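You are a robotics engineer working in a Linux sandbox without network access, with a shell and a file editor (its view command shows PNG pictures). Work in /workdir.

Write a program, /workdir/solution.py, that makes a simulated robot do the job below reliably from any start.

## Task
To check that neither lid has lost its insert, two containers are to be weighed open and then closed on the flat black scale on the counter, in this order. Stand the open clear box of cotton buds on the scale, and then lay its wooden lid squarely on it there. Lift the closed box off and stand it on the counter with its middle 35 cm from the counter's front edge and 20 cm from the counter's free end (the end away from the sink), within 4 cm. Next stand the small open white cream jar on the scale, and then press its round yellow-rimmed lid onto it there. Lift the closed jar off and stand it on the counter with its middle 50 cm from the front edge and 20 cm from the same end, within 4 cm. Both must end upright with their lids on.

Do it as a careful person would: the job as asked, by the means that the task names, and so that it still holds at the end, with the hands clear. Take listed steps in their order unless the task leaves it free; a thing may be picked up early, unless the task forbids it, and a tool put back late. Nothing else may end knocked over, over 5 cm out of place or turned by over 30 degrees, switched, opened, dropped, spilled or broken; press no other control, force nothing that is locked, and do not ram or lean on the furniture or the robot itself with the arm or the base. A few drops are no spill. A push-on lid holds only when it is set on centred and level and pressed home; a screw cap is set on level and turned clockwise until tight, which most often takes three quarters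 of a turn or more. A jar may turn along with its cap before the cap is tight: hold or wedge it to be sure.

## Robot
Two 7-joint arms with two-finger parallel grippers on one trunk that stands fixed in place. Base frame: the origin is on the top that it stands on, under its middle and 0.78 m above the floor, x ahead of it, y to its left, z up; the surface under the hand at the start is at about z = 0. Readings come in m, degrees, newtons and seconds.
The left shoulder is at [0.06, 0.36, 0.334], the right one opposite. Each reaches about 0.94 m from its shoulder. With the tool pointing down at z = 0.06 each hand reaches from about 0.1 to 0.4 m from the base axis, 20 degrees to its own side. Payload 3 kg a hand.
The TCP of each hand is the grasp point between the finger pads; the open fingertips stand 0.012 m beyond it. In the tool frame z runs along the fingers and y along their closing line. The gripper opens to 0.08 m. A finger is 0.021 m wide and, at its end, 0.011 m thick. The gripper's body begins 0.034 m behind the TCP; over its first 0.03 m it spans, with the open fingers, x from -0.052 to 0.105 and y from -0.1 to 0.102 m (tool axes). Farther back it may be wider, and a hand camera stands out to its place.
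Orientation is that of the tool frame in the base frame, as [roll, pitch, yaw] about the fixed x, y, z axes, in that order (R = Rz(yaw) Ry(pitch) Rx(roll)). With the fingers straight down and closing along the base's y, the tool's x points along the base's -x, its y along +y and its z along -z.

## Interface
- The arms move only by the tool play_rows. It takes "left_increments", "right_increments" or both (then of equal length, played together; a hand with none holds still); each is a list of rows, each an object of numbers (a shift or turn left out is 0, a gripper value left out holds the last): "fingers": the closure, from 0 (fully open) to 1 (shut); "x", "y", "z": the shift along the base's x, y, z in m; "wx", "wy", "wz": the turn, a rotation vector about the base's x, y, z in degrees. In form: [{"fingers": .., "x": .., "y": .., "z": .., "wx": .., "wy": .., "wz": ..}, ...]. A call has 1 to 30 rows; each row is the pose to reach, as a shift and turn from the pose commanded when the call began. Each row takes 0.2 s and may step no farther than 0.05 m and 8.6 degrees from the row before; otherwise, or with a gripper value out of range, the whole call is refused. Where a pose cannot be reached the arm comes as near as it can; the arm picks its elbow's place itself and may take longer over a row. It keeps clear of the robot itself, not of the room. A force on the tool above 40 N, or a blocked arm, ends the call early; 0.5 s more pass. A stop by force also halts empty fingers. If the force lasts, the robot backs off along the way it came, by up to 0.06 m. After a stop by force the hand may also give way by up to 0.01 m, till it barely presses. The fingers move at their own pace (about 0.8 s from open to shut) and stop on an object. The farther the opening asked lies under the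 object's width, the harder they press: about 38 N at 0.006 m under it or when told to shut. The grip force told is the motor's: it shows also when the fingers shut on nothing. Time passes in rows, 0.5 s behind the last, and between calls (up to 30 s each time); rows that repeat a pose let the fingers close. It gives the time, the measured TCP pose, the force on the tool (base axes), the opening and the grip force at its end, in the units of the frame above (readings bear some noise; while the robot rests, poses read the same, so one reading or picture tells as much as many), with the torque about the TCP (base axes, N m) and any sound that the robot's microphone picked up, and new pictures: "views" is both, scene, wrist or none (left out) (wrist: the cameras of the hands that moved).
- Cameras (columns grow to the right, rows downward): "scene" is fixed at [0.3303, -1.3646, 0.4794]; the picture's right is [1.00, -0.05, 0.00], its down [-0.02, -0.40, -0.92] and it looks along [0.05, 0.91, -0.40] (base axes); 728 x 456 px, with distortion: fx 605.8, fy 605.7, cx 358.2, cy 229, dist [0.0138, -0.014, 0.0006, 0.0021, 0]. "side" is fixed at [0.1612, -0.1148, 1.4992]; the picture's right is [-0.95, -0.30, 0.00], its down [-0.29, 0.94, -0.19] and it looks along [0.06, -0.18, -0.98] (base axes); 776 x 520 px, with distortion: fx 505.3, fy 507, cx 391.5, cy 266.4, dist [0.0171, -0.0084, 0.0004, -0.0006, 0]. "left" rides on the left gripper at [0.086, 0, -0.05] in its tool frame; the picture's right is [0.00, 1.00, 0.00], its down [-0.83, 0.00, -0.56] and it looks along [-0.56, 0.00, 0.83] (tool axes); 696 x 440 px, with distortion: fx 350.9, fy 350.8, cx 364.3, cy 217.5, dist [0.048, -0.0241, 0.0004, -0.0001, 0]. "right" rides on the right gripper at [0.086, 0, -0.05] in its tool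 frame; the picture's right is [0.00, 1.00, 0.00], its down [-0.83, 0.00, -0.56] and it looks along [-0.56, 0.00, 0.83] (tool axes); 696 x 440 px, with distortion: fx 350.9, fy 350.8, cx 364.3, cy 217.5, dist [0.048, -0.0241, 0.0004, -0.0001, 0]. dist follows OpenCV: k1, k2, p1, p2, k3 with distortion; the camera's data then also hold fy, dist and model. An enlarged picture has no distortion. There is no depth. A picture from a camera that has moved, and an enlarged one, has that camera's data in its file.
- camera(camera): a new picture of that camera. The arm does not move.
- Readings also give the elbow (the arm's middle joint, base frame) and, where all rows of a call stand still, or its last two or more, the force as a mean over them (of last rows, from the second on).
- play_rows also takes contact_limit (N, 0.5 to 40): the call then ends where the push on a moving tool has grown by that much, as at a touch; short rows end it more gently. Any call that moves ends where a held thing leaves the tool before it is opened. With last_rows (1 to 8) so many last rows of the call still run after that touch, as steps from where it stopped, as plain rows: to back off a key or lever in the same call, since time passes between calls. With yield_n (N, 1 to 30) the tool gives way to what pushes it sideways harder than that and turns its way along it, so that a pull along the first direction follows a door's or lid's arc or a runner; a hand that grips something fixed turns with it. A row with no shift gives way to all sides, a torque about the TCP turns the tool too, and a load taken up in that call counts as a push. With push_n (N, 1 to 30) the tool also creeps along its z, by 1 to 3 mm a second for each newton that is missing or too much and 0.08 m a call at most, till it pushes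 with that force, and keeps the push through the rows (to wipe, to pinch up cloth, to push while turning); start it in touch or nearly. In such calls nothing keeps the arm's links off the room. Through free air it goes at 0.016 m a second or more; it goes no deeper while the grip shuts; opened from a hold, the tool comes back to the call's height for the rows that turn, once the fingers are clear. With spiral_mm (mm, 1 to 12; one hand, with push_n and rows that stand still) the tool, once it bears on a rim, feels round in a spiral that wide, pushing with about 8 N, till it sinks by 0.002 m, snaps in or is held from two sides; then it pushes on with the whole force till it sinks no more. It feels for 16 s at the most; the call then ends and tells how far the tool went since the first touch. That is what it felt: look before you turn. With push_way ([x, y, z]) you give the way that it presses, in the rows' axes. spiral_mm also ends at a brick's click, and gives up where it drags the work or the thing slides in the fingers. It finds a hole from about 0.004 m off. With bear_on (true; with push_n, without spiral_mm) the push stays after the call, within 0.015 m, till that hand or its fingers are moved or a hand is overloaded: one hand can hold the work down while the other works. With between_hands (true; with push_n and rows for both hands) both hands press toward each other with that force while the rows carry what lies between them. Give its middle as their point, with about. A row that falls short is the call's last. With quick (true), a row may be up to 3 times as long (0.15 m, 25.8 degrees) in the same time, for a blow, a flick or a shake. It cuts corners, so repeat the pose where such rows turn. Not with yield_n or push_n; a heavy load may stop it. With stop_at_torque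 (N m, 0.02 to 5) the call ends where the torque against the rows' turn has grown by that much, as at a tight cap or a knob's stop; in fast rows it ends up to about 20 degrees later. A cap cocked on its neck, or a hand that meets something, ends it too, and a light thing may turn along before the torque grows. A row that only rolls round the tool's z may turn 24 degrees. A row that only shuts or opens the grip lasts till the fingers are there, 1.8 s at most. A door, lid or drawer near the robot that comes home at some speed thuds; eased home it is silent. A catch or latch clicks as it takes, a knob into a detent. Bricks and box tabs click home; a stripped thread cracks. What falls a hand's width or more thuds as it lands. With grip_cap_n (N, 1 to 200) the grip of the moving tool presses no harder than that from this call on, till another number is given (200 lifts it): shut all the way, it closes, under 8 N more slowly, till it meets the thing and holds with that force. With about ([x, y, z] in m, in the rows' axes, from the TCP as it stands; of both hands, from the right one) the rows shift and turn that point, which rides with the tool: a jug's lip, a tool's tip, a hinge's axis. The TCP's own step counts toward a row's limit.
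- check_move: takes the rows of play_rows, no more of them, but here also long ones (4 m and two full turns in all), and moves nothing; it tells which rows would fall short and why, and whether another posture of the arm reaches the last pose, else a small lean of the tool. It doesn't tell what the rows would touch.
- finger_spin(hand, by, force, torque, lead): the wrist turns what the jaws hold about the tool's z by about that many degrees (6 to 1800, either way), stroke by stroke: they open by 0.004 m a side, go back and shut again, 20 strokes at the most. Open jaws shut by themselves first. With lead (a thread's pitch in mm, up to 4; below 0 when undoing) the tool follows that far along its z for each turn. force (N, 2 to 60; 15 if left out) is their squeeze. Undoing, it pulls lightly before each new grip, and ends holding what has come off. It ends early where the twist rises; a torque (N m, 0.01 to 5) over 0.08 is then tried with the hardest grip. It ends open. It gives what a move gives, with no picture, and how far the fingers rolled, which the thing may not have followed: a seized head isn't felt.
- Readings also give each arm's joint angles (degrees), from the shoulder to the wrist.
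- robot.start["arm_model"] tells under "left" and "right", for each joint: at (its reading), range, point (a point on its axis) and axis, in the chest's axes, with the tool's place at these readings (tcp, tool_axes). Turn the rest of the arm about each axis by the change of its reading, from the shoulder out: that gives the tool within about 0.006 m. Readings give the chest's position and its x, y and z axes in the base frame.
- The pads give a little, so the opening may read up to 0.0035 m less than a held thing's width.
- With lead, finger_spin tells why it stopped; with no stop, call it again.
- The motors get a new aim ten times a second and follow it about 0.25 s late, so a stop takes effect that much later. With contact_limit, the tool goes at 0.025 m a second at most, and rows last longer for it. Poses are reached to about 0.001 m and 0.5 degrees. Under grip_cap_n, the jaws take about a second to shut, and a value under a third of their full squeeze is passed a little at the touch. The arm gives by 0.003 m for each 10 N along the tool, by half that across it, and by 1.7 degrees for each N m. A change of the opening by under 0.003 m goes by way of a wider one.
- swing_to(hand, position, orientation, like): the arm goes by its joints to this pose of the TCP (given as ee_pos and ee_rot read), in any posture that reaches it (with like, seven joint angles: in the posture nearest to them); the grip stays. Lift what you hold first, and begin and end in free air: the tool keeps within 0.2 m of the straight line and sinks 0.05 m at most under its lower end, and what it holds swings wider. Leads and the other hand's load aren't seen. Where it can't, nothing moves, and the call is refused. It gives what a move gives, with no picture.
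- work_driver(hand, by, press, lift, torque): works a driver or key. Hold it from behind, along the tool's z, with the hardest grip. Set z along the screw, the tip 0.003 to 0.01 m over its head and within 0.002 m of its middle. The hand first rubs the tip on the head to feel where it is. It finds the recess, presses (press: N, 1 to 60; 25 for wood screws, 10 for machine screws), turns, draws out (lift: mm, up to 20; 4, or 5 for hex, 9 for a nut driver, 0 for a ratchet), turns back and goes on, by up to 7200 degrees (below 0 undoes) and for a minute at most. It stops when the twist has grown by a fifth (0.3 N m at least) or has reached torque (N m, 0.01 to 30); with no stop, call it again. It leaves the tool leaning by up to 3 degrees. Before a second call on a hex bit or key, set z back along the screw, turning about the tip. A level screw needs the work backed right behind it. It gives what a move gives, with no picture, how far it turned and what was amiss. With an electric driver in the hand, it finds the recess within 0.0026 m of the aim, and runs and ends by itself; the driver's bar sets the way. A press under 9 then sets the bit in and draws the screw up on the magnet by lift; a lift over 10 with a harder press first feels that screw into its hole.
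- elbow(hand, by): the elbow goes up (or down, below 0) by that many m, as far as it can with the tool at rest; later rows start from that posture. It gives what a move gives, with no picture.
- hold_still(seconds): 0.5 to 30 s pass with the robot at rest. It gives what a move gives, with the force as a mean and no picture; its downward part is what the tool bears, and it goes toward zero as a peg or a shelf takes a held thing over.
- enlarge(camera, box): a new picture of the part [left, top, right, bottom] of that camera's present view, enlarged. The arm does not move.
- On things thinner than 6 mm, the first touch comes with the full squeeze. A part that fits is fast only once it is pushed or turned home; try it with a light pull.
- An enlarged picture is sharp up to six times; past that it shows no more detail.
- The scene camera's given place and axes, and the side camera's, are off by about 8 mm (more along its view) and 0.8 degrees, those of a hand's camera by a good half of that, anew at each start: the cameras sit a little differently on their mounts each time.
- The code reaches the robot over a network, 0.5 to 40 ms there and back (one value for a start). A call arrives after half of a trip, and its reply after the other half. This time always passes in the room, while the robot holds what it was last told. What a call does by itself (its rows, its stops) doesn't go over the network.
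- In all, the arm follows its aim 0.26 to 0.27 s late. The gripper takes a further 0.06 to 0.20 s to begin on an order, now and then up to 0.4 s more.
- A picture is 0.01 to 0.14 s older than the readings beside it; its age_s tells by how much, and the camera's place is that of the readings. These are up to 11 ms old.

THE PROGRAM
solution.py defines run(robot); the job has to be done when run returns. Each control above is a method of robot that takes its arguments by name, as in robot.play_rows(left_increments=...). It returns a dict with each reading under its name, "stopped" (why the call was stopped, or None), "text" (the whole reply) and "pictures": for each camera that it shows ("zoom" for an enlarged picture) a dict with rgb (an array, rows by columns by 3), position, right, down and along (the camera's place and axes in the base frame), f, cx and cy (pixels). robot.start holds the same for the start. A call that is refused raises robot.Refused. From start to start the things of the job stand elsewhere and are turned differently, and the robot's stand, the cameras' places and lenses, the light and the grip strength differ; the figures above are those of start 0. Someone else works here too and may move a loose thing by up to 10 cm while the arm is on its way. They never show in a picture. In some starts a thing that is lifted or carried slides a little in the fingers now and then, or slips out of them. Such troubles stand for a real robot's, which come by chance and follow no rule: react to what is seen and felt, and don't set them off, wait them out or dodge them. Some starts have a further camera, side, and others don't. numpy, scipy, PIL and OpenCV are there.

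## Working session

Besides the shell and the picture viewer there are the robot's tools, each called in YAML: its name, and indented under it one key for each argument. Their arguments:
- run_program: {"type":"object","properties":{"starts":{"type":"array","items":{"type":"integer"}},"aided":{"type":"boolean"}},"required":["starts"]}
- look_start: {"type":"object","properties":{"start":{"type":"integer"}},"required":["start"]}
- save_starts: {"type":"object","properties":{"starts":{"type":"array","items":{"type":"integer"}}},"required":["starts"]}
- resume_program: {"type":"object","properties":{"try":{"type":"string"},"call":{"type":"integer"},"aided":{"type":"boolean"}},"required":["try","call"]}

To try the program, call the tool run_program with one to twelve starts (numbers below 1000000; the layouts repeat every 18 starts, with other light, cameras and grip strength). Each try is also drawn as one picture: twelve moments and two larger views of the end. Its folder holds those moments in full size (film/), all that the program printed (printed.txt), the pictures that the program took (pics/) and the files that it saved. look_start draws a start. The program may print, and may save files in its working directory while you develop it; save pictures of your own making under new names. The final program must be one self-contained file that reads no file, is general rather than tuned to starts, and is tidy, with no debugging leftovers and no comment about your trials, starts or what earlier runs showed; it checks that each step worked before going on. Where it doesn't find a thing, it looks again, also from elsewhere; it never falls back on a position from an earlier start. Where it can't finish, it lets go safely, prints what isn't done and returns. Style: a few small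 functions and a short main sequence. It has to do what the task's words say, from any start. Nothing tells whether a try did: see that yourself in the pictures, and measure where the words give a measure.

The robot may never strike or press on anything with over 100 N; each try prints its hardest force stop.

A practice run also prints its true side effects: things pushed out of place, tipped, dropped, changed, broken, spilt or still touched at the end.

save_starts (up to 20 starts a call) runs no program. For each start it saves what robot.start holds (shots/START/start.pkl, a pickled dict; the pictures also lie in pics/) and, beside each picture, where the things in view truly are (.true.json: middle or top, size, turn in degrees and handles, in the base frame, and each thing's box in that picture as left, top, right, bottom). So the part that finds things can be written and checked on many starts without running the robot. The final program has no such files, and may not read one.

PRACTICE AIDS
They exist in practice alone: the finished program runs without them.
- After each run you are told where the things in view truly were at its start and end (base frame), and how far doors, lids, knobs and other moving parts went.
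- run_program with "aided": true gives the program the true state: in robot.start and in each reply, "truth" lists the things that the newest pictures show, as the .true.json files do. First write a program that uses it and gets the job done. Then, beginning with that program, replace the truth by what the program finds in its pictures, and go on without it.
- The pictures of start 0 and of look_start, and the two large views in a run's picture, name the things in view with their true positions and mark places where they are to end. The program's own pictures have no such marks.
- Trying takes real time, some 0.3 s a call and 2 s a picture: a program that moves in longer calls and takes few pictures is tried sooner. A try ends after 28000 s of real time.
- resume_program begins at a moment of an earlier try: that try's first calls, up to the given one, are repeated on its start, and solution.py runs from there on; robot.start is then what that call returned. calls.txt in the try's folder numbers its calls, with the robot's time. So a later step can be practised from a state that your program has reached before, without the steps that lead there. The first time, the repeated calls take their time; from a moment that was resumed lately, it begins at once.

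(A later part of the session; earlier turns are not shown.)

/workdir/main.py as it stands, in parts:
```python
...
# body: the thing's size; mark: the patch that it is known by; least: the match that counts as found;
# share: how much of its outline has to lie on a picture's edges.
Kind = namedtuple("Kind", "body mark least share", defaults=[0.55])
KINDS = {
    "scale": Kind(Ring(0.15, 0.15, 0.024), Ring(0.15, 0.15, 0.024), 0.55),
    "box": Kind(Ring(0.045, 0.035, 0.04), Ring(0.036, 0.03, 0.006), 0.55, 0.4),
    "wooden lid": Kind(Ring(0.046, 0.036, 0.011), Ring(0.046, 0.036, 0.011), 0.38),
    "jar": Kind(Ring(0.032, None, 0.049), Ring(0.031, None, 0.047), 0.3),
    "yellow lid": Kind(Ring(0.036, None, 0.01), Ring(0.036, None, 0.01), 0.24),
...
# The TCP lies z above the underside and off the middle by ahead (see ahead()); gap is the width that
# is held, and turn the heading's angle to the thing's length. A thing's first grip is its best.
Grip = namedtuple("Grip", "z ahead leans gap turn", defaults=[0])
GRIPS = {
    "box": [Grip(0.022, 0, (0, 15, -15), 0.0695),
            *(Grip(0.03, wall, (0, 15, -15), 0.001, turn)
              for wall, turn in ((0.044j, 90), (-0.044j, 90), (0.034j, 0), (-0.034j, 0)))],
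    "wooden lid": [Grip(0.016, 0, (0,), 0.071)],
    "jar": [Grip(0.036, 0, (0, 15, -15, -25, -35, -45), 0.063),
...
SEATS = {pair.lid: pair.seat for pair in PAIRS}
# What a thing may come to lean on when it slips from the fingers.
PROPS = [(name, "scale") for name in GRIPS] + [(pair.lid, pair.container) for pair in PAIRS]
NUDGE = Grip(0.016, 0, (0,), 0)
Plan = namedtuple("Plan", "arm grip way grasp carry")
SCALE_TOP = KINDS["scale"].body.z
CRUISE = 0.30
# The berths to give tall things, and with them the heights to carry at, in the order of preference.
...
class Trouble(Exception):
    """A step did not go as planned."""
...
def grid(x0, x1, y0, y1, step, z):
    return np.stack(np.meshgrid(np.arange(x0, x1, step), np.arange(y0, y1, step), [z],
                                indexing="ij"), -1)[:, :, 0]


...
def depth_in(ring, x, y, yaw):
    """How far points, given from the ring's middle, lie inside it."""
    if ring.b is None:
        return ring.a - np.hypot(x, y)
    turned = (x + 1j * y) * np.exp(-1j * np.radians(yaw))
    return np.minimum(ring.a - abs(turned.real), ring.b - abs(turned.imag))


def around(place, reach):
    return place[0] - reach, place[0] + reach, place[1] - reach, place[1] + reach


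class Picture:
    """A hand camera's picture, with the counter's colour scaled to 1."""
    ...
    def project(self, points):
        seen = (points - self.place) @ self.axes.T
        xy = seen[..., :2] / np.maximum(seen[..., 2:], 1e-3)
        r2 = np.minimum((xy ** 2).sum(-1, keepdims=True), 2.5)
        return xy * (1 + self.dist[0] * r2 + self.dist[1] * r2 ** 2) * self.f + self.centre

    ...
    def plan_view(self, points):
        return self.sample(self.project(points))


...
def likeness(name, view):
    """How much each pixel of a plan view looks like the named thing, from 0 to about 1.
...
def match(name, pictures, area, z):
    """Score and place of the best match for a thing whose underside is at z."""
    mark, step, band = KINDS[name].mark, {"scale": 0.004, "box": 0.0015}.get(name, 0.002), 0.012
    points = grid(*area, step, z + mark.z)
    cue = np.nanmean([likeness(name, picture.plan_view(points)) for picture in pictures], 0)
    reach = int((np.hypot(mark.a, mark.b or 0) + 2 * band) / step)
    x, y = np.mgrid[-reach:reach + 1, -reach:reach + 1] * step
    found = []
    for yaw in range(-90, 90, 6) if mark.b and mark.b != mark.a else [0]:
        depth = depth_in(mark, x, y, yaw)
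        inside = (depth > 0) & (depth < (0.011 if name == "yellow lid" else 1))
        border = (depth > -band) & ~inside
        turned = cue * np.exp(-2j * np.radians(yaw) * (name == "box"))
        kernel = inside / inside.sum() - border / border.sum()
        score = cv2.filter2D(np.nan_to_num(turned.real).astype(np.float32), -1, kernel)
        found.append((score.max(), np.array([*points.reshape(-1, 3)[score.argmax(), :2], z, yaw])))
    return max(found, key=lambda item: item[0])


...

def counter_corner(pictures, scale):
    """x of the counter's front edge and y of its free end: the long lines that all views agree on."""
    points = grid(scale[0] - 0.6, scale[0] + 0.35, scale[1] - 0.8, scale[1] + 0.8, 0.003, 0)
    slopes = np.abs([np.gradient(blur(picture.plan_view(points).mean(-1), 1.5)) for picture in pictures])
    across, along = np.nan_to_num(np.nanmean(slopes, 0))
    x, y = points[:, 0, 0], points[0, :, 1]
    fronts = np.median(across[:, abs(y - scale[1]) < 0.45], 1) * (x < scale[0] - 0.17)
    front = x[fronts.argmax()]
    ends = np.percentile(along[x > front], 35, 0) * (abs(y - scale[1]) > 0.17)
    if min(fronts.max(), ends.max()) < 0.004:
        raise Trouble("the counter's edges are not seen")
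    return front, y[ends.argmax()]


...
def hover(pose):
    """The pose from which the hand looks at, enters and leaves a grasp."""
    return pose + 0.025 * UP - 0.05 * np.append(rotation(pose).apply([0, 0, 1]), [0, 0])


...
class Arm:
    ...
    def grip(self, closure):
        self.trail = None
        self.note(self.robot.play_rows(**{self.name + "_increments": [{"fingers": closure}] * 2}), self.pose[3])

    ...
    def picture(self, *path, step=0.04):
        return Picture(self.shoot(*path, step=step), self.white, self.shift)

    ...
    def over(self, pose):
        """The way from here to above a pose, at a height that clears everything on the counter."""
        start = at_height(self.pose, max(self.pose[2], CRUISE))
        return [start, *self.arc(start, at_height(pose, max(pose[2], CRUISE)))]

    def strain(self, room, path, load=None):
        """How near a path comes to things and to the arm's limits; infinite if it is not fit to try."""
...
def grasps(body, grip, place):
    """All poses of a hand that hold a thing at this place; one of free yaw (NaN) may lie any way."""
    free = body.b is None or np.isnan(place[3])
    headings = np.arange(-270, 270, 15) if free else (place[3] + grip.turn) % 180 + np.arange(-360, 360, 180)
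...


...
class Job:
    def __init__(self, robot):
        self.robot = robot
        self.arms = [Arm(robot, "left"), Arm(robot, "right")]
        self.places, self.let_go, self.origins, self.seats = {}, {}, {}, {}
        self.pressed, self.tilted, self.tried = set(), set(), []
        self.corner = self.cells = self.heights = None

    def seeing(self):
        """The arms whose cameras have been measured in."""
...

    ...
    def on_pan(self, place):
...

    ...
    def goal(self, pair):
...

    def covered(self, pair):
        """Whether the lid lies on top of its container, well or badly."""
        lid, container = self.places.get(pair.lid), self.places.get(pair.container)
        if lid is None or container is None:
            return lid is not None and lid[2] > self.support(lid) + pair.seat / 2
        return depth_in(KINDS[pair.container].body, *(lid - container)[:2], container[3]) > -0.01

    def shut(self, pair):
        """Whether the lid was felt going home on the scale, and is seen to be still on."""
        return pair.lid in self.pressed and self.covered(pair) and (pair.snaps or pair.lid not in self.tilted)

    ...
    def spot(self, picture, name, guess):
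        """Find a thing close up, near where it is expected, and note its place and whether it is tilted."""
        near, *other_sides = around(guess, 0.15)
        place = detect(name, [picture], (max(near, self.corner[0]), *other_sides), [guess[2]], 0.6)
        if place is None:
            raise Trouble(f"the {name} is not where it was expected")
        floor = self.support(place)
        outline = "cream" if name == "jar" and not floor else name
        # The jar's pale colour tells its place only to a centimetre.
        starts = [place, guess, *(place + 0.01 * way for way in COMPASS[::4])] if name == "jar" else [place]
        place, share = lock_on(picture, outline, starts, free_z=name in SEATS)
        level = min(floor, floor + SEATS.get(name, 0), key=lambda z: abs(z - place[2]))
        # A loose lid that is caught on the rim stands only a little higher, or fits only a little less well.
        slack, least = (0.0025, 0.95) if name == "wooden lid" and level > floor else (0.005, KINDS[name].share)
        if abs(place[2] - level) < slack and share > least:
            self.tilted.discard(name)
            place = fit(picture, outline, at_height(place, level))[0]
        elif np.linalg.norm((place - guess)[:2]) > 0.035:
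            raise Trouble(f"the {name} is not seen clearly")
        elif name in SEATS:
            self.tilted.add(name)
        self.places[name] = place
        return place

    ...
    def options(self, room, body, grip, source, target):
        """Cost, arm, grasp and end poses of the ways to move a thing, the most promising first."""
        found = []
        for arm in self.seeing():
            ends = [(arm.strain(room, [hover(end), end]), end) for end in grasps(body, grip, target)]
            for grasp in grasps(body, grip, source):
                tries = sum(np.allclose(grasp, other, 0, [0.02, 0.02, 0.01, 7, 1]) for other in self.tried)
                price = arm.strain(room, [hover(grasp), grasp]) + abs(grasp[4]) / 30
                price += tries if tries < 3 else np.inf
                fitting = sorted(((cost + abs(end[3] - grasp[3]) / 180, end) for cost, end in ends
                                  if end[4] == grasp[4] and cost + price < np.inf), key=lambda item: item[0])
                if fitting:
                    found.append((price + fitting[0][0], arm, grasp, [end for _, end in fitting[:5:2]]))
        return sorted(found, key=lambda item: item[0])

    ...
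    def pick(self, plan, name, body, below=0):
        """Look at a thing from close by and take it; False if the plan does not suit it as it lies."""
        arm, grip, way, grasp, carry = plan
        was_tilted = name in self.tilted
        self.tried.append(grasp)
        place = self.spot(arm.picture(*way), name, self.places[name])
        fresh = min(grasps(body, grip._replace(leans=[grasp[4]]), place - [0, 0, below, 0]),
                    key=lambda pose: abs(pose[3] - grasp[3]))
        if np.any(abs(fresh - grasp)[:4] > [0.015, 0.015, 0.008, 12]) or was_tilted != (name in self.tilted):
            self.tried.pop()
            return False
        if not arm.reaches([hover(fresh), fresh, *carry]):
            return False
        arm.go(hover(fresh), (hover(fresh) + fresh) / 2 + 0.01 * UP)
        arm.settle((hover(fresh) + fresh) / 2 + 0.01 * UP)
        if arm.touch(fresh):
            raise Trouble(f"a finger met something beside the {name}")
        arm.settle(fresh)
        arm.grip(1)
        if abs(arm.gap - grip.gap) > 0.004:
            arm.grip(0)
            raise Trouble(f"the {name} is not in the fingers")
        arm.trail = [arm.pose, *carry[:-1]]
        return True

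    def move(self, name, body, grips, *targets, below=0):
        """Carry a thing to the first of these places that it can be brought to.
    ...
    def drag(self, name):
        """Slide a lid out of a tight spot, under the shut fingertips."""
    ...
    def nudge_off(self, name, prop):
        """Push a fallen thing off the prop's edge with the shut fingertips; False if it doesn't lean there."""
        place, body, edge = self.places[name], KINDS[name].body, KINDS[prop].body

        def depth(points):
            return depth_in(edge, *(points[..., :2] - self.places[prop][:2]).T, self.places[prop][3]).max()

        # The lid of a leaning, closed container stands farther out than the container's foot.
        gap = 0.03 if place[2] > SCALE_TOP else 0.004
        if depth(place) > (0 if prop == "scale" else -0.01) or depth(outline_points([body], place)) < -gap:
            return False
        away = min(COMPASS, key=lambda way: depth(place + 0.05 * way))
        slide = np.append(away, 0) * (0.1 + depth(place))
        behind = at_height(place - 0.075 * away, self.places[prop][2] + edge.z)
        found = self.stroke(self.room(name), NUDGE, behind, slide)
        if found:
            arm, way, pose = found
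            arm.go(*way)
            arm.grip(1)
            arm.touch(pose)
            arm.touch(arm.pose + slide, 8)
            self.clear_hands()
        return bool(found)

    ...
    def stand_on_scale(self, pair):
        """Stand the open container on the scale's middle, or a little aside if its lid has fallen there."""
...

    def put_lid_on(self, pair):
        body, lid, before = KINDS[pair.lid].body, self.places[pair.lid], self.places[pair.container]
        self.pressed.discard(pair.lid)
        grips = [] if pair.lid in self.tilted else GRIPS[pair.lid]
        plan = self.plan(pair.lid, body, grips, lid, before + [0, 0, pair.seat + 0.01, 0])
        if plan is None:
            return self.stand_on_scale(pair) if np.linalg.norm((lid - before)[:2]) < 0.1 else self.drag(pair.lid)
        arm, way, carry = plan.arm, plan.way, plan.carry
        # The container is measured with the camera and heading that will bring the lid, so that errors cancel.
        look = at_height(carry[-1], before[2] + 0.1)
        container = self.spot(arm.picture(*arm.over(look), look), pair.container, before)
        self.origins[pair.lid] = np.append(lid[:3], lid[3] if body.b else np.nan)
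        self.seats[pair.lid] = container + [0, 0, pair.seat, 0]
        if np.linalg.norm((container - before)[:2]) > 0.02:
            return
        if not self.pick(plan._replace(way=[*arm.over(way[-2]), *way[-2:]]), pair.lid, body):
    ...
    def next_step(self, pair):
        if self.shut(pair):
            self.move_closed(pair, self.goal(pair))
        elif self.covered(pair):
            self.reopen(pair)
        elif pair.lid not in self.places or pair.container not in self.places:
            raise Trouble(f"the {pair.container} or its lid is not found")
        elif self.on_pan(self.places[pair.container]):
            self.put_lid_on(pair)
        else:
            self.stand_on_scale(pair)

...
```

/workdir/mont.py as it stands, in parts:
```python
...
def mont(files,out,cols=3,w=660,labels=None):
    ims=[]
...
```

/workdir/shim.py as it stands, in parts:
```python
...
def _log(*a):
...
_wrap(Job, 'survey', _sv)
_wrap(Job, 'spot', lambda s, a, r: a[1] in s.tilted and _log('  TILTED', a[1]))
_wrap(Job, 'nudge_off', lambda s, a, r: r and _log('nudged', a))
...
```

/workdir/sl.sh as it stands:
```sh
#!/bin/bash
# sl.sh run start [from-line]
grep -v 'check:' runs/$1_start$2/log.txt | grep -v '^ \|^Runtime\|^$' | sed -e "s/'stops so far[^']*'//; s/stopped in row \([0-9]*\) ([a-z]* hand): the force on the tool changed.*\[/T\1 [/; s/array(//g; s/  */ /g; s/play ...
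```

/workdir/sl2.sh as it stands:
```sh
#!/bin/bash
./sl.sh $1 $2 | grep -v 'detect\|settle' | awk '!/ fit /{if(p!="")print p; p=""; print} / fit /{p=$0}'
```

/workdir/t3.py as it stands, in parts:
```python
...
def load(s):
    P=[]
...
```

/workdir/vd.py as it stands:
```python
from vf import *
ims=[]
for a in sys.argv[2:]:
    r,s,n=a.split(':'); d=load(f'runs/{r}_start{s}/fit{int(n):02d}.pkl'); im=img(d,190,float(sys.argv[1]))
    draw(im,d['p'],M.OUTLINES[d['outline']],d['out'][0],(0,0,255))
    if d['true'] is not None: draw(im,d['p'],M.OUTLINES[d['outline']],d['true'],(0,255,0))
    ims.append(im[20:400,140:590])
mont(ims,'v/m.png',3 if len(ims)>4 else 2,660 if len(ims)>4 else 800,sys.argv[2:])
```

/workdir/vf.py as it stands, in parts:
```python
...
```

```bash
cd /workdir && cp main.py solution.py; for s in 301 304 308 309; do echo == $s; grep 'FIXTURE\|TROUBLE\|nudged\|\] move\|\] drag\|stand_on\|put_lid\|plan .* None' runs/049_start$s/log.txt | sed 's/^\[[^]]*\] *//; s/the //g' | tr '\n' ';' | cut -c1-600; echo; done; W=220 ./sl.sh 049 308 | awk '/FIXTURE/{f=1} f' | sed "s/wall.*'sca'/sca/; s/'woo.*'box': [^]]*]//; s/} \[.*//" | head -16
```

```text
== 301
stand_on_scale jar;move jar;put_lid_on jar;FIXTURE (-0.0174-0.002j);TROUBLE fixture;nudged ('yellow lid', 'jar');put_lid_on jar;plan 136 None;stand_on_scale jar;move jar;put_lid_on jar;FIXTURE (0.0351+0.0113j);TROUBLE fixture;nudged ('yellow lid', 'jar');put_lid_on jar;plan 146 None;stand_on_scale jar;move jar;put_lid_on jar;move yellow lid;

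== 304
stand_on_scale jar;move jar;put_lid_on jar;FIXTURE (-0.0052-0.0125j);TROUBLE fixture;move yellow lid;move yellow lid;TROUBLE jar or its lid is not found;put_lid_on jar;FIXTURE (0.0198-0.0645j);TROUBLE fixture;nudged ('yellow lid', 'jar');put_lid_on jar;plan 22 None;stand_on_scale jar;move jar;put_lid_on jar;move yellow lid;

== 308
stand_on_scale jar;move jar;put_lid_on jar;FIXTURE (0.0077-0.0176j);TROUBLE fixture;move yellow lid;plan 8 None;plan 8 None;TROUBLE no hand has a free way to move yellow lid;move yellow lid;plan 8 None;plan 8 None;TROUBLE no hand has a free way to move yellow lid;move yellow lid;plan 8 None;plan 8 None;TROUBLE no hand has a free way to move yellow lid;move yellow lid;plan 8 None;plan 8 None;TROUBLE no hand has a free way to move yellow lid;move yellow lid;plan 8 None;plan 8 None;TROUBLE no hand has a free way to move yellow lid;move yellow lid;plan 8 None;plan 8 None;TROUBLE no hand has a free

== 309
stand_on_scale jar;move jar;put_lid_on jar;FIXTURE (0.0141+0.0017j);TROUBLE fixture;move yellow lid;move yellow lid;TROUBLE jar or its lid is not found;put_lid_on jar;FIXTURE (0.0464-0.0468j);TROUBLE fixture;nudged ('yellow lid', 'jar');put_lid_on jar;plan 21 None;stand_on_scale jar;move jar;put_lid_on jar;move yellow lid;

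[61|138s] FIXTURE (0.0077-0.0176j)
[63|141s] TROUBLE fixture
[88|188s] detect yellow lid 20 0.31 [ 0.301 -0.126 0.055 0. ]
[88|188s] survey [-0.069 -0.546] sca: [0.271, -0.088, 0.0, 0.0], 'yel': [0.291, -0.114, 0.024, 0.0], 'jar': [0.269, -0.082, 0.024, 0.0]
[88|188s] move yellow lid
[88|188s] plan 8 None
[88|188s] plan 8 None
[88|188s] TROUBLE no hand has a free way to move the yellow lid
[108|250s] detect yellow lid 18 0.35 [ 0.3 -0.124 0.055 0. ]
[108|250s] survey [-0.068 -0.549] sca: [0.272, -0.088, 0.0, 0.0], 'yel': [0.292, -0.112, 0.024, 0.0], 'jar': [0.268, -0.082, 0.024, 0.0]
[108|250s] move yellow lid
[108|250s] plan 8 None
[108|250s] plan 8 None
[108|250s] TROUBLE no hand has a free way to move the yellow lid
[130|312s] detect yellow lid 20 0.35 [ 0.299 -0.124 0.055 0. ]
[130|312s] survey [-0.067 -0.546] sca: [0.273, -0.088, 0.0, 0.0], 'yel': [0.291, -0.114, 0.024, 0.0], 'jar': [0.269, -0.082, 0.024, 0.0]
```

```bash
cd /workdir && ls runs/049_start308/pics | grep png | sed -n '28,56p' | tr '\n' ' '; python3 - <<'E'
import cv2,json,glob,numpy as np
from mont import mont
import main as M
ims=[]
for f in sorted(glob.glob('runs/049_start308/pics/*.json')):
    n=int(f.split('/')[-1][:3])
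    if not 64<n<90: continue
    j=json.load(open(f)); im=cv2.imread(f[:-4]+'png')
    p=M.Picture(dict({k:np.array(v) if isinstance(v,list) else v for k,v in j.items()},rgb=im),1,np.zeros(3))
    u,v=p.project(np.array([0.28,-0.1,0.06])).astype(int)
    if 70<u<626 and 60<v<300: ims.append(im[v-60:v+60,u-70:u+70])
mont(ims[:8],'v/m.png',4,420)
E
```

```text
058_right.png 065_left.png 067_left.png 080_left.png 088_left.png 089_left.png 090_left.png 091_left.png 093_left.png 094_left.png 095_left.png 096_left.png 097_left.png 099_left.png 101_right.png 102_right.png 103_right.png 105_right.png 106_right.png 107_right.png 108_right.png 109_right.png 110_right.png 112_right.png 114_left.png 116_left.png 117_left.png 118_left.png 119_left.png 
```

View /workdir/v/m.png

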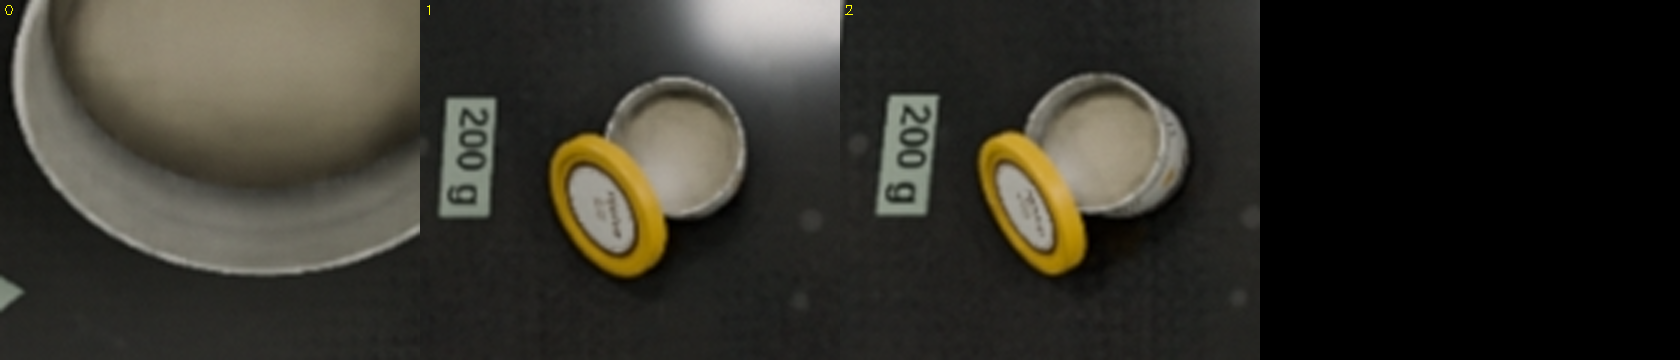

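```bash
cd /workdir && cp main.py main_v11b.py && python3 - <<'E'
s = open('main.py').read()
def rep(a, b):
    global s
    assert s.count(a) == 1, (s.count(a), a)
    s = s.replace(a, b)
rep('''# share: how much of its outline has to lie on a picture's edges.
Kind = namedtuple("Kind", "body mark least share", defaults=[0.55])''',
'''# share: how much of its outline has to lie on a picture's edges; verge: how far outside that outline
# the middle of something that lies on it may be seen.
Kind = namedtuple("Kind", "body mark least share verge", defaults=[0.55, 0])''')
rep('''0.55, 0.4),''', '''0.55, 0.4, 0.01),''')
rep('''        return depth_in(KINDS[pair.container].body, *(lid - container)[:2], container[3]) > -0.01
''', '''        kind = KINDS[pair.container]
        return depth_in(kind.body, *(lid - container)[:2], container[3]) > -kind.verge
''')
rep('''depth(place) > (0 if prop == "scale" else -0.01) or''', '''depth(place) > -KINDS[prop].verge or''')
open('main.py', 'w').write(s)
E
cat > jaronly.py <<'E'

PAIRS = PAIRS[1:]
_MAXT = 3
E
cat main.py shim.py jaronly.py > solution.py; sed -n 60,68p runs/049_start308/calls.txt
```

```text
60 134.0 s play_rows
61 138.0 s play_rows
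62 139.4 s play_rows
63 140.6 s play_rows
64 140.8 s check_move
65 146.3 s play_rows
66 147.1 s swing_to
67 150.2 s play_rows
68 152.0 s play_rows
```

resume_program:
  try: "049_start308"
  call: 66
  aided: true

```text
start 308: the program ran to its end; ended at 950 s after 431 calls; force stops 0; side effects: cream jar/cap is still touched; picture: runs/050_start308/film.png
truly, at the start (base frame, m): cotton bud box middle [0.475, 0.11, 0.02], turned 0.0 degrees; bathroom scale pan top [0.27, -0.072, 0.024], turned 0.0 degrees; cotton bud box lid middle [0.643, -0.014, 0.006], turned -104.0 degrees; bathroom counter top [0.32, 0.285, 0.0], turned 0.0 degrees; body butter jar middle [0.173, 0.153, 0.025], turned 118.0 degrees; lid middle [0.61, 0.21, 0.202], turned -90.0 degrees; conditioner bottle flip lid middle [0.61, -0.26, 0.2], turned to -0.0 degrees (shut 0.0, open 150.0); mouthwash bottle middle [0.61, 0.21, 0.107], turned -90.0 degrees; conditioner bottle middle [0.61, -0.26, 0.097], turned -90.0 degrees; cotton bud middle [0.477, 0.124, 0.006], turned 0.0 degrees; cotton bud middle [0.477, 0.107, 0.006], turned 0.0 degrees; cotton bud middle [0.475, 0.119, 0.006], turned 0.0 degrees; cotton bud middle [0.475, 0.136, 0.006], turned 0.0 degrees; cotton bud middle [0.473, 0.13, 0.006], turned 0.0 degrees; cotton bud middle [0.473, 0.113, 0.006], turned 0.0 degrees; cotton bud middle [0.475, 0.101, 0.006], turned 0.0 degrees
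truly, at the end (base frame, m): cotton bud box middle [0.475, 0.11, 0.02], turned 0.0 degrees; bathroom scale pan top [0.27, -0.072, 0.024], turned 0.0 degrees; cotton bud box lid middle [0.643, -0.014, 0.006], turned -104.0 degrees; bathroom counter top [0.32, 0.285, 0.0], turned 0.0 degrees; body butter jar middle [0.288, -0.055, 0.049], turned 120.0 degrees; lid middle [0.276, -0.042, 0.078], turned 30.0 degrees; bathroom scale middle [0.27, -0.09, 0.012], turned 0.0 degrees; cotton bud middle [0.475, 0.084, 0.006], turned 0.0 degrees; cotton bud middle [0.477, 0.09, 0.006], turned 0.0 degrees; cotton bud middle [0.473, 0.096, 0.006], turned 0.0 degrees; cotton bud middle [0.475, 0.101, 0.006], turned 0.0 degrees; cotton bud middle [0.477, 0.107, 0.006], turned 0.0 degrees; cotton bud middle [0.473, 0.113, 0.006], turned 0.0 degrees; toothbrush middle [0.34, 0.21, 0.008], turned 8.0 degrees; cotton bud middle [0.475, 0.119, 0.006], turned 0.0 degrees; cotton bud middle [0.477, 0.124, 0.006], turned 0.0 degrees
truly, parts that move: conditioner bottle flip lid turns from 0 (shut) to 150 (open) degrees: -0 at the start, -0 to -0 on the way, -0 at the end; soap pump slides from 0 (shut) to 16 (open) mm: -0 at the start, -0 to -0 on the way, -0 at the end; tilting mirror glass turns from 0 (shut) to 40 (open) degrees: 0 at the start, 0 to 0 on the way, 0 at the end
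Looking again: the yellow lid does not go on.
Looking again: the yellow lid does not go on.
Looking again: the yellow lid does not go on.
CRASH ')
                         ^^^^^^^^^^^^^^^^^^^^^^^^^^^^^^^^^^^^^^^
RuntimeError: too many troubles
```

```bash
cd /workdir && cp main.py solution.py; W=200 ./sl2.sh 050 308 | grep -v ' pr ' | sed "s/wall.*'sca'/sca/; s/'woo.*'box': [^]]*]//; s/} \[.*//" | head -30
```

```text
[28|195s] survey [-0.066 -0.548] sca: [0.27, -0.088, 0.0, 0.0], 'yel': [0.29, -0.13, 0.067, 0.0], 'jar': [0.27, -0.08, 0.024, 0.0]
[31|222s] grip left 1 0.0 23.8 [ 0.2719 -0.0575 0.1641 -105.0997 -0.1 ]
[38|243s] nudged ('yellow lid', 'jar')
[60|285s] survey [-0.066 -0.546] sca: [0.27, -0.088, 0.0, 0.0], 'yel': [0.298, -0.17, 0.024, 0.0], 'jar': [0.27, -0.084, 0.024, 0.0]
[60|285s] put_lid_on jar
[60|285s] plan 2 None
[60|285s] stand_on_scale jar
[60|285s] move jar
[62|285s] plan 4 left 0 [ 0.27 -0.084 0.06 -105. 0. ] via [0. 0.] lift 0.020 [0. 0.] end [ 0.2592 -0.0564 0.06 -105. 0. ]
[63|313s] fit 17 jar [ 0.2699 -0.0866 0.024 0. ] share 1.00 err [-1.1 0.4 0. ] yaw 62.0 tilt 0
[75|328s] grip left 1 0.0631 30.7 [ 0.2704 -0.0863 0.0594 -105.2016 0.3 ]
[80|337s] fit 34 jar [ 0.2588 -0.0566 0.024 0. ] share 1.00 err [-0.2 1.4 0. ] yaw 62.0 tilt 0
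[83|345s] put_lid_on jar
[85|345s] plan 8 left 0 [ 0.298 -0.17 0.0385 -120. 0. ] via [0. 0.] lift 0.020 [0.1 0. ] end [ 0.2588 -0.0566 0.0915 -120. 0. ]
[87|358s] fit 54 yellow lid [ 0.2979 -0.1742 0.024 0. ] share 0.76 err [-1.1 0.8 0. ] yaw -32.0 tilt 180
[95|369s] grip left 1 0.0707 31.4 [ 0.2983 -0.1743 0.0384 -119.8021 0.3 ]
[96|373s] fit 56 yellow lid [ 0.258 -0.0559 0.0921 -119.9005] share 0.69 err [-1. 1.1 0.1] yaw 29.1 tilt 179
[139|437s] TROUBLE the yellow lid does not go on
[169|493s] survey [-0.069 -0.546] sca: [0.271, -0.088, 0.0, 0.0], 'yel': [0.297, -0.17, 0.024, 0.0], 'jar': [0.271, -0.034, 0.024, 0.0]
[169|493s] put_lid_on jar
[171|493s] plan 12 left 0 [ 0.297 -0.17 0.0385 -30. 0. ] via [0. 0.] lift 0.020 [0.1 0. ] end [ 0.271 -0.034 0.0915 -30. 0. ]
[173|512s] fit 76 yellow lid [ 0.2975 -0.1731 0.024 0. ] share 0.96 err [-0.5 0.9 0. ] yaw -30.0 tilt 180
[185|526s] grip left 1 0.0704 30.8 [ 0.2978 -0.1734 0.0382 -29.999 0.3 ]
[186|530s] fit 78 yellow lid [ 0.27 -0.0331 0.0923 -29.6 ] share 0.97 err [-2. 0.9 0.3] yaw -60.6 tilt 180
[232|595s] TROUBLE the yellow lid does not go on
[260|648s] survey [-0.065 -0.549] sca: [0.271, -0.088, 0.0, 0.0], 'yel': [0.297, -0.17, 0.024, 0.0], 'jar': [0.251, -0.022, 0.024, 0.0]
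[260|648s] stand_on_scale jar
[260|648s] move jar
[262|648s] plan 16 left 0 [ 0.251 -0.022 0.06 -105. 0. ] via [0. 0.] lift 0.020 [0. 0.] end [ 0.2607 -0.0556 0.06 -105. 0. ]
[263|662s] fit 95 jar [ 0.2506 -0.026 0.024 0. ] share 1.00 err [-0.4 1. 0. ] yaw 62.0 tilt 0
```

```bash
cd /workdir && python3 - <<'E'
s = open('main.py').read()
def rep(a, b):
    global s
    assert s.count(a) == 1, (s.count(a), a)
    s = s.replace(a, b)
rep('''# What a thing may come to lean on when it slips from the fingers.
PROPS = [(name, "scale") for name in GRIPS] + [(pair.lid, pair.container) for pair in PAIRS]
''', '''# What a thing that has slipped from the fingers may lean on, and can be pushed off without tipping over.
PROPS = [(name, "scale") for name in GRIPS] + [("wooden lid", "box")]
''')
rep('''        grips = [] if pair.lid in self.tilted else GRIPS[pair.lid]
        plan = self.plan(pair.lid, body, grips, lid, before + [0, 0, pair.seat + 0.01, 0])
        if plan is None:
            return self.stand_on_scale(pair) if np.linalg.norm((lid - before)[:2]) < 0.1 else self.drag(pair.lid)
''', '''        apart = np.linalg.norm((lid - before)[:2])
        grips = [] if pair.lid in self.tilted or apart < 0.07 else GRIPS[pair.lid]
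        plan = self.plan(pair.lid, body, grips, lid, before + [0, 0, pair.seat + 0.01, 0])
        if plan is None:
            return self.make_room(pair) if apart < 0.1 else self.drag(pair.lid)
''')
rep('''    def put_lid_on(self, pair):
''', '''    def make_room(self, pair):
        """Take the container away from a lid that has fallen against it, so that the lid comes to lie flat."""
        self.stand_on_scale(pair)
        self.tilted.discard(pair.lid)
        if pair.container in self.let_go:
            raise Trouble(f"the {pair.lid} had fallen against the {pair.container}")

    def put_lid_on(self, pair):
''')
open('main.py', 'w').write(s)
E
sed -i 's/_MAXT = 3/_MAXT = 1/' jaronly.py; cat main.py shim.py jaronly.py > solution.py
```

```text
(no output)
```

resume_program:
  try: "049_start308"
  call: 66
  aided: true

```text
start 308: the program ran to its end; ended at 403 s after 130 calls; force stops 0; side effects: cream jar/cap is still touched; picture: runs/051_start308/film.png
truly, at the start (base frame, m): cotton bud box middle [0.475, 0.11, 0.02], turned 0.0 degrees; bathroom scale pan top [0.27, -0.072, 0.024], turned 0.0 degrees; cotton bud box lid middle [0.643, -0.014, 0.006], turned -104.0 degrees; bathroom counter top [0.32, 0.285, 0.0], turned 0.0 degrees; body butter jar middle [0.173, 0.153, 0.025], turned 118.0 degrees; lid middle [0.61, 0.21, 0.202], turned -90.0 degrees; conditioner bottle flip lid middle [0.61, -0.26, 0.2], turned to -0.0 degrees (shut 0.0, open 150.0); mouthwash bottle middle [0.61, 0.21, 0.107], turned -90.0 degrees; conditioner bottle middle [0.61, -0.26, 0.097], turned -90.0 degrees; cotton bud middle [0.477, 0.124, 0.006], turned 0.0 degrees; cotton bud middle [0.477, 0.107, 0.006], turned 0.0 degrees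; cotton bud middle [0.475, 0.119, 0.006], turned 0.0 degrees; cotton bud middle [0.475, 0.136, 0.006], turned 0.0 degrees; cotton bud middle [0.473, 0.13, 0.006], turned 0.0 degrees; cotton bud middle [0.473, 0.113, 0.006], turned 0.0 degrees; cotton bud middle [0.475, 0.101, 0.006], turned 0.0 degrees
truly, at the end (base frame, m): cotton bud box middle [0.475, 0.11, 0.02], turned 0.0 degrees; bathroom scale pan top [0.27, -0.072, 0.024], turned 0.0 degrees; cotton bud box lid middle [0.643, -0.014, 0.006], turned -104.0 degrees; bathroom counter top [0.32, 0.285, 0.0], turned 0.0 degrees; body butter jar middle [0.271, -0.052, 0.049], turned 118.0 degrees; lid middle [0.251, -0.046, 0.078], turned 80.0 degrees; bathroom scale middle [0.27, -0.09, 0.012], turned 0.0 degrees; cotton bud middle [0.475, 0.084, 0.006], turned 0.0 degrees; cotton bud middle [0.477, 0.09, 0.006], turned 0.0 degrees; cotton bud middle [0.473, 0.096, 0.006], turned 0.0 degrees; toothbrush middle [0.34, 0.21, 0.008], turned 8.0 degrees; cotton bud middle [0.475, 0.101, 0.006], turned 0.0 degrees; cotton bud middle [0.477, 0.107, 0.006], turned 0.0 degrees; cotton bud middle [0.473, 0.113, 0.006], turned 0.0 degrees; cotton bud middle [0.475, 0.119, 0.006], turned 0.0 degrees; cotton bud middle [0.477, 0.124, 0.006], turned 0.0 degrees
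truly, parts that move: conditioner bottle flip lid turns from 0 (shut) to 150 (open) degrees: -0 at the start, -0 to -0 on the way, -0 at the end; soap pump slides from 0 (shut) to 16 (open) mm: -0 at the start, -0 to -0 on the way, -0 at the end; tilting mirror glass turns from 0 (shut) to 40 (open) degrees: 0 at the start, 0 to 0 on the way, 0 at the end
Looking again: the yellow lid had fallen against the jar.
CRASH ')
                         ^^^^^^^^^^^^^^^^^^^^^^^^^^^^^^^^^^^^^^^
RuntimeError: too many troubles
```

```bash
cd /workdir && cp main.py solution.py; W=200 ./sl2.sh 051 308 | sed "s/wall.*'sca'/sca/; s/'woo.*'box': [^]]*]//; s/} \[.*//" | head -30; python3 vd.py 1 051:308:34 051:308:17
```

```text
[28|195s] survey [-0.066 -0.548] sca: [0.27, -0.088, 0.0, 0.0], 'yel': [0.29, -0.13, 0.067, 0.0], 'jar': [0.268, -0.08, 0.024, 0.0]
[28|195s] put_lid_on jar
[28|195s] plan 0 None
[28|195s] stand_on_scale jar
[28|195s] move jar
[30|195s] plan 2 left 0 [ 0.268 -0.08 0.06 -60. 0. ] via [0. 0.] lift 0.076 [0. 0.] end [ 0.2485 -0.0429 0.06 -60. 0. ]
[31|227s] fit 17 jar [ 0.2697 -0.0857 0.024 0. ] share 0.83 err [-1.3 1.3 0. ] yaw 62.0 tilt 0
[38|238s] pr left [0.27, -0.0851, 0.0597] F [0.6, 0.0, 0.5] gap 0.0797 
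[41|241s] grip left 1 0.063 31.0 [ 0.2699 -0.0855 0.0595 -60.4 -0.5 ]
[43|249s] pr left [0.2486, -0.0433, 0.0596] F [-0.2, 0.3, 2.5] gap 0.063 T21 
[44|250s] pr left [0.2486, -0.0435, 0.0596] F [-0.8, 1.0, 1.8] gap 0.063 T2 
[46|252s] fit 34 jar [ 0.2483 -0.0437 0.024 0. ] share 0.97 err [-0.7 1.3 0. ] yaw 61.0 tilt 0
[46|252s] TROUBLE the yellow lid had fallen against the jar
[71|300s] survey [-0.066 -0.546] sca: [0.27, -0.088, 0.0, 0.0], 'yel': [0.326, -0.156, 0.024, 0.0], 'jar': [0.25, -0.04, 0.024, 0.0]
[71|300s] put_lid_on jar
[73|300s] plan 6 left 0 [ 0.326 -0.156 0.0385 -195. 0. ] via [0. 0.] lift 0.036 [0. 0.] end [ 0.25 -0.04 0.0915 -195. 0. ]
[76|324s] fit 54 yellow lid [ 0.3249 -0.1592 0.024 0. ] share 0.67 err [-1.1 0.8 0. ] yaw -80.0 tilt 180
[79|330s] pr left [0.3247, -0.1607, 0.0385] F [0.2, -0.5, -0.6] gap 0.0801 
[83|334s] grip left 1 0.0707 30.4 [ 0.3246 -0.1594 0.0383 -195. -0. ]
[84|337s] fit 56 yellow lid [ 0.2507 -0.0398 0.0918 -195. ] share 0.89 err [-0.3 0.2 -0.2] yaw 85.0 tilt 180
[90|343s] pr left [0.2421, -0.0439, 0.0898] F [-0.5, 0.3, 0.2] gap 0.0707 T4 
[91|344s] pr left [0.2417, -0.0437, 0.09] F [-0.1, 0.8, 0.0] gap 0.0707 T1 
[93|349s] pr left [0.2502, -0.0462, 0.0872] F [-0.2, 1.4, 6.7] gap 0.0707 
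[94|350s] pr left [0.2505, -0.0457, 0.0874] F [0.4, 0.2, -0.1] gap 0.0707 T4 
[97|354s] pr left [0.2419, -0.0454, 0.0895] F [0.4, -0.6, 1.0] gap 0.0707 T5 
[98|355s] pr left [0.2418, -0.0454, 0.0896] F [-0.7, 0.4, 3.2] gap 0.0707 
[100|360s] pr left [0.2484, -0.0467, 0.0873] F [0.2, 0.9, 6.8] gap 0.0707 
[101|361s] pr left [0.2484, -0.0471, 0.0873] F [0.6, -1.0, 1.3] gap 0.0707 T4 
[103|364s] pr left [0.2426, -0.0407, 0.0889] F [-1.0, 0.0, 0.8] gap 0.0707 T4 
[104|365s] pr left [0.2429, -0.042, 0.0888] F [0.5, 0.4, 2.5] gap 0.0707 
```

View /workdir/v/m.png

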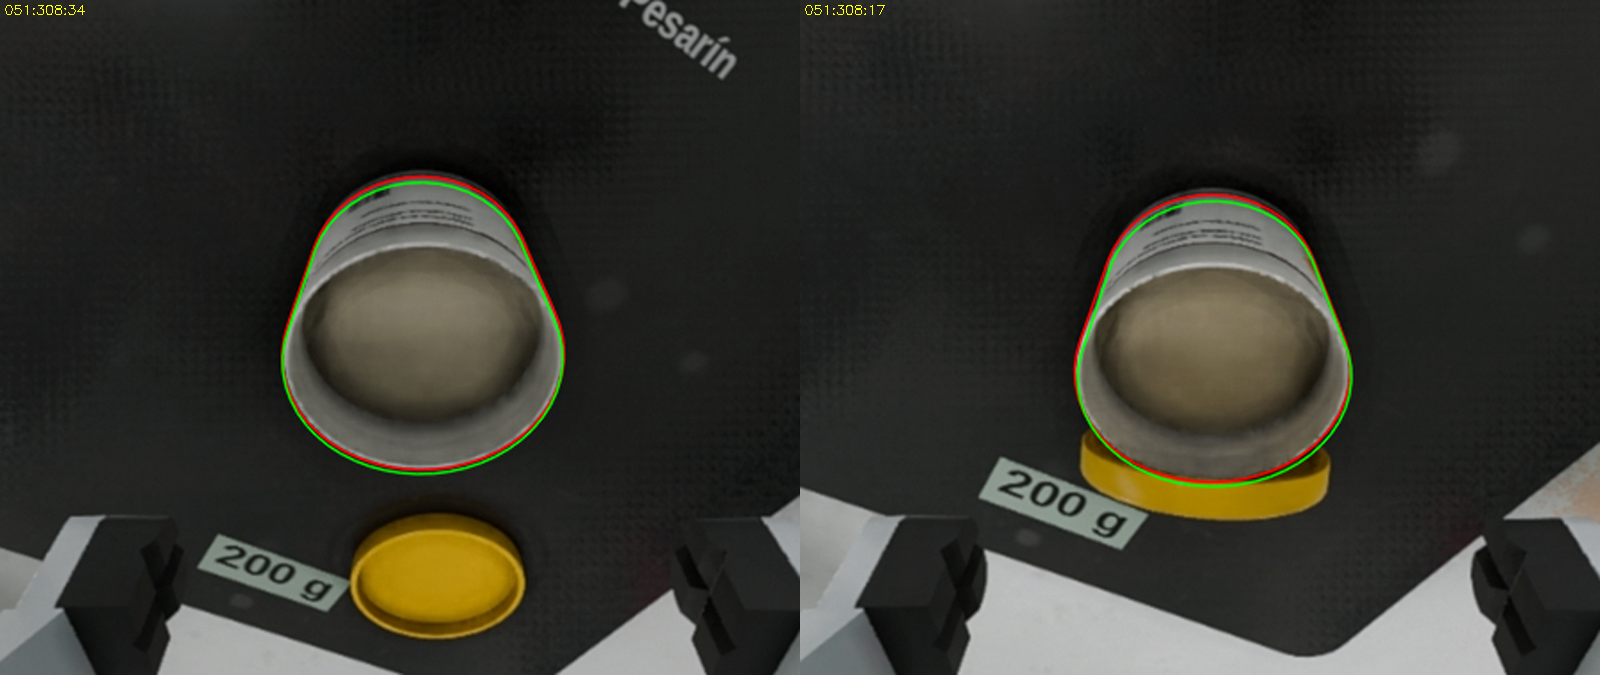

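```bash
cd /workdir && python3 - <<'E'
s = open('main.py').read()
def rep(a, b, n=1):
    global s
    assert s.count(a) == n, (s.count(a), a)
    s = s.replace(a, b)
rep('''# What a thing that has slipped from the fingers may lean on, and can be pushed off without tipping over.
PROPS = [(name, "scale") for name in GRIPS] + [("wooden lid", "box")]
''', '''# What a thing may come to lean on when it slips from the fingers.
PROPS = [(name, "scale") for name in GRIPS] + [(pair.lid, pair.container) for pair in PAIRS]
''')
rep('''    def make_room(self, pair):
        """Take the container away from a lid that has fallen against it, so that the lid comes to lie flat."""
        self.stand_on_scale(pair)
        self.tilted.discard(pair.lid)
        if pair.container in self.let_go:
            raise Trouble(f"the {pair.lid} had fallen against the {pair.container}")

''', '')
rep('''        apart = np.linalg.norm((lid - before)[:2])
        grips = [] if pair.lid in self.tilted or apart < 0.07 else GRIPS[pair.lid]
        plan = self.plan(pair.lid, body, grips, lid, before + [0, 0, pair.seat + 0.01, 0])
        if plan is None:
            return self.make_room(pair) if apart < 0.1 else self.drag(pair.lid)
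''', '''        grips = GRIPS[pair.lid] if self.lies[pair.lid] == "flat" else []
        plan = self.plan(pair.lid, body, grips, lid, before + [0, 0, pair.seat + 0.01, 0])
        if plan is None and np.linalg.norm((lid - before)[:2]) < 0.1:
            self.lies[pair.lid] = "flat"
            return self.stand_on_scale(pair)
        if plan is None:
            return self.drag(pair.lid)
''')
rep('''# is held, and turn the heading's angle to the thing's length. A thing's first grip is its best.
Grip = namedtuple("Grip", "z ahead leans gap turn", defaults=[0])
''', '''# is held, turn the heading's angle to the thing's length, and tip how far the lean changes on the way.
# A thing's first grip is its best.
Grip = namedtuple("Grip", "z ahead leans gap turn tip", defaults=[0, 0])
''')
rep('''NUDGE = Grip(0.016, 0, (0,), 0)
''', '''NUDGE = Grip(0.016, 0, (0,), 0)
# An upturned lid is stood on its edge, past upright, so that it sinks onto its right side.
TURN_OVER = Grip(0.0175, 0, (25,), 0.071, tip=-105)
''')
rep('''        self.pressed, self.tilted, self.tried = set(), set(), []
''', '''        self.pressed, self.lies, self.tried = set(), dict.fromkeys(KINDS, "flat"), []
''')
rep('''(pair.snaps or pair.lid not in self.tilted)''', '''(pair.snaps or self.lies[pair.lid] == "flat")''')
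rep('''note its place and whether it is tilted."""''', '''note its place and how it lies."""''')
rep('''        if abs(place[2] - level) < slack and share > least:
            self.tilted.discard(name)
''', '''        upturned = name == "yellow lid" and unlabelled(picture, place)
        if upturned or (abs(place[2] - level) < slack and share > least):
            self.lies[name] = "upturned" if upturned else "flat"
''')
rep('''            self.tilted.add(name)
''', '''            self.lies[name] = "tilted"
''')
rep('''def counter_corner(pictures, scale):
''', '''def unlabelled(picture, place):
    """Whether the yellow lid shows its plain inside rather than the white label on its top."""
    middle = picture.plan_view(grid(*around(place, 0.012), 0.002, place[2] + 0.005))
    return np.nanmean(likeness("yellow lid", middle)) > 0.8


def counter_corner(pictures, scale):
''')
rep('''        found = []
        for arm in self.seeing():
            ends = [(arm.strain(room, [hover(end), end]), end) for end in grasps(body, grip, target)]
''', '''        found, tip = [], [0, 0, body.a * bool(grip.tip), 0, grip.tip]
        for arm in self.seeing():
            ends = [(arm.strain(room, [hover(end), end]), end) for end in np.add(grasps(body, grip, target), tip)]
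''')
rep('''                                  if end[4] == grasp[4] and cost + price < np.inf), key=lambda item: item[0])
''', '''                                  if end[4] == grasp[4] + grip.tip and cost + price < np.inf),
                                 key=lambda item: item[0])
''')
rep('''        was_tilted = name in self.tilted
''', '''        lay = self.lies[name]
''', 2)
rep('''was_tilted != (name in self.tilted)''', '''lay != self.lies[name]''', 2)
rep('''        elif self.on_pan(self.places[pair.container]):
''', '''        elif self.lies[pair.lid] == "upturned":
            self.move(pair.lid, KINDS[pair.lid].body, [TURN_OVER], self.goal(pair), self.origins[pair.lid])
        elif self.on_pan(self.places[pair.container]):
''')
s = s.replace('''[TURN_OVER], self.goal(pair), self.origins[pair.lid])''', '''[TURN_OVER], *map(self.goal, PAIRS[::-1]))''')
open('main.py', 'w').write(s)
h = open('shim.py').read()
h = h.replace("a[1] in s.tilted and _log('  TILTED', a[1])", "s.lies[a[1]] != 'flat' and _log('  ' + s.lies[a[1]].upper(), a[1])")
open('shim.py', 'w').write(h)
E
grep -n 'tilted' main.py; awk 'length>115{print FILENAME": "FNR": "length}' main.py
cat > t39.py <<'E'
from vf import *
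import glob
out=[]
for f in sorted(glob.glob('runs/04[3-9]_*/fit*.pkl')+glob.glob('runs/05*_*/fit*.pkl')):
    import os
    d=load(f)
    if d['outline']!='yellow lid' or not d['free']: continue
    pl=d['out'][0]
    v=np.nanmean(M.likeness('yellow lid',d['p'].plan_view(M.grid(*M.around(pl,0.012),0.002,pl[2]+0.005))))
    out.append((round(float(v),2),f[5:],None if d['truth'] is None else d['truth']['tilt']))
out.sort(); print(len(out)); 
up=[o for o in out if o[2] is not None and o[2]>150]; print('up',up[:6]); print('rest',[o for o in out if o not in up][-8:])
E
timeout 200 python3 t39.py; sed -n 114,124p runs/051_start308/calls.txt
```

```text
703:            self.lies[name] = "tilted"
273
up [(0.88, '050_start308/fit55.pkl', 179), (0.92, '050_start308/fit133.pkl', 179), (1.0, '046_start304/fit103.pkl', 180), (1.0, '046_start304/fit104.pkl', 180), (1.0, '046_start304/fit106.pkl', 179), (1.0, '046_start308/fit57.pkl', 180)]
rest [(0.0, '049_start309/fit62.pkl', 0), (0.0, '049_start309/fit81.pkl', 0), (0.0, '049_start309/fit82.pkl', 0), (0.0, '049_start309/fit84.pkl', 0), (0.01, '046_start306/fit58.pkl', 13), (0.01, '049_start309/fit58.pkl', 13), (0.01, '049_start309/fit60.pkl', 13), (0.02, '046_start306/fit60.pkl', 13)]
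114 258.4 s play_rows
115 259.2 s swing_to
116 262.4 s play_rows
117 264.1 s play_rows
118 265.9 s play_rows
119 267.4 s play_rows
120 269.0 s play_rows
121 270.9 s play_rows
122 272.5 s play_rows
123 274.2 s play_rows
124 276.0 s play_rows
```

```bash
cd /workdir && sed -i 's/middle)) > 0.8/middle)) > 0.6/' main.py && sed -i 's/_MAXT = 1/_MAXT = 2/' jaronly.py; cat main.py shim.py jaronly.py > solution.py
```

```text
(no output)
```

resume_program:
  try: "051_start308"
  call: 115
  aided: true

```text
start 308: the program ran to its end; ended at 510 s after 127 calls; force stops 0; side effects: none; picture: runs/052_start308/film.png
truly, at the start (base frame, m): cotton bud box middle [0.475, 0.11, 0.02], turned 0.0 degrees; bathroom scale pan top [0.27, -0.072, 0.024], turned 0.0 degrees; cotton bud box lid middle [0.643, -0.014, 0.006], turned -104.0 degrees; bathroom counter top [0.32, 0.285, 0.0], turned 0.0 degrees; body butter jar middle [0.173, 0.153, 0.025], turned 118.0 degrees; lid middle [0.61, 0.21, 0.202], turned -90.0 degrees; conditioner bottle flip lid middle [0.61, -0.26, 0.2], turned to -0.0 degrees (shut 0.0, open 150.0); mouthwash bottle middle [0.61, 0.21, 0.107], turned -90.0 degrees; conditioner bottle middle [0.61, -0.26, 0.097], turned -90.0 degrees; cotton bud middle [0.477, 0.124, 0.006], turned 0.0 degrees; cotton bud middle [0.477, 0.107, 0.006], turned 0.0 degrees; cotton bud middle [0.475, 0.119, 0.006], turned 0.0 degrees; cotton bud middle [0.475, 0.136, 0.006], turned 0.0 degrees; cotton bud middle [0.473, 0.13, 0.006], turned 0.0 degrees; cotton bud middle [0.473, 0.113, 0.006], turned 0.0 degrees; cotton bud middle [0.475, 0.101, 0.006], turned 0.0 degrees
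truly, at the end (base frame, m): cotton bud box middle [0.475, 0.11, 0.02], turned 0.0 degrees; bathroom scale pan top [0.27, -0.072, 0.024], turned 0.0 degrees; cotton bud box lid middle [0.643, -0.014, 0.006], turned -104.0 degrees; bathroom counter top [0.32, 0.285, 0.0], turned 0.0 degrees; body butter jar middle [0.434, -0.348, 0.025], turned 118.0 degrees; soap pump middle [0.414, 0.42, 0.165], slid to -0.0 (shut 0.0, open 0.016); soap pump collar middle [0.43, 0.42, 0.076], turned 0.0 degrees; conditioner bottle flip lid middle [0.61, -0.26, 0.2], turned to -0.0 degrees (shut 0.0, open 150.0); tilting mirror glass middle [0.6, 0.53, 0.19], turned to 0.0 degrees (shut 0.0, open 40.0); lid middle [0.61, 0.21, 0.202], turned -90.0 degrees; soap dispenser middle [0.43, 0.42, 0.068], turned 0.0 degrees; lid middle [0.434, -0.348, 0.048], turned 74.0 degrees
truly, parts that move: conditioner bottle flip lid turns from 0 (shut) to 150 (open) degrees: -0 at the start, -0 to -0 on the way, -0 at the end; soap pump slides from 0 (shut) to 16 (open) mm: -0 at the start, -0 to -0 on the way, -0 at the end; tilting mirror glass turns from 0 (shut) to 40 (open) degrees: 0 at the start, 0 to 0 on the way, 0 at the end
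Both containers were weighed open and closed, and stand shut at their places.
```

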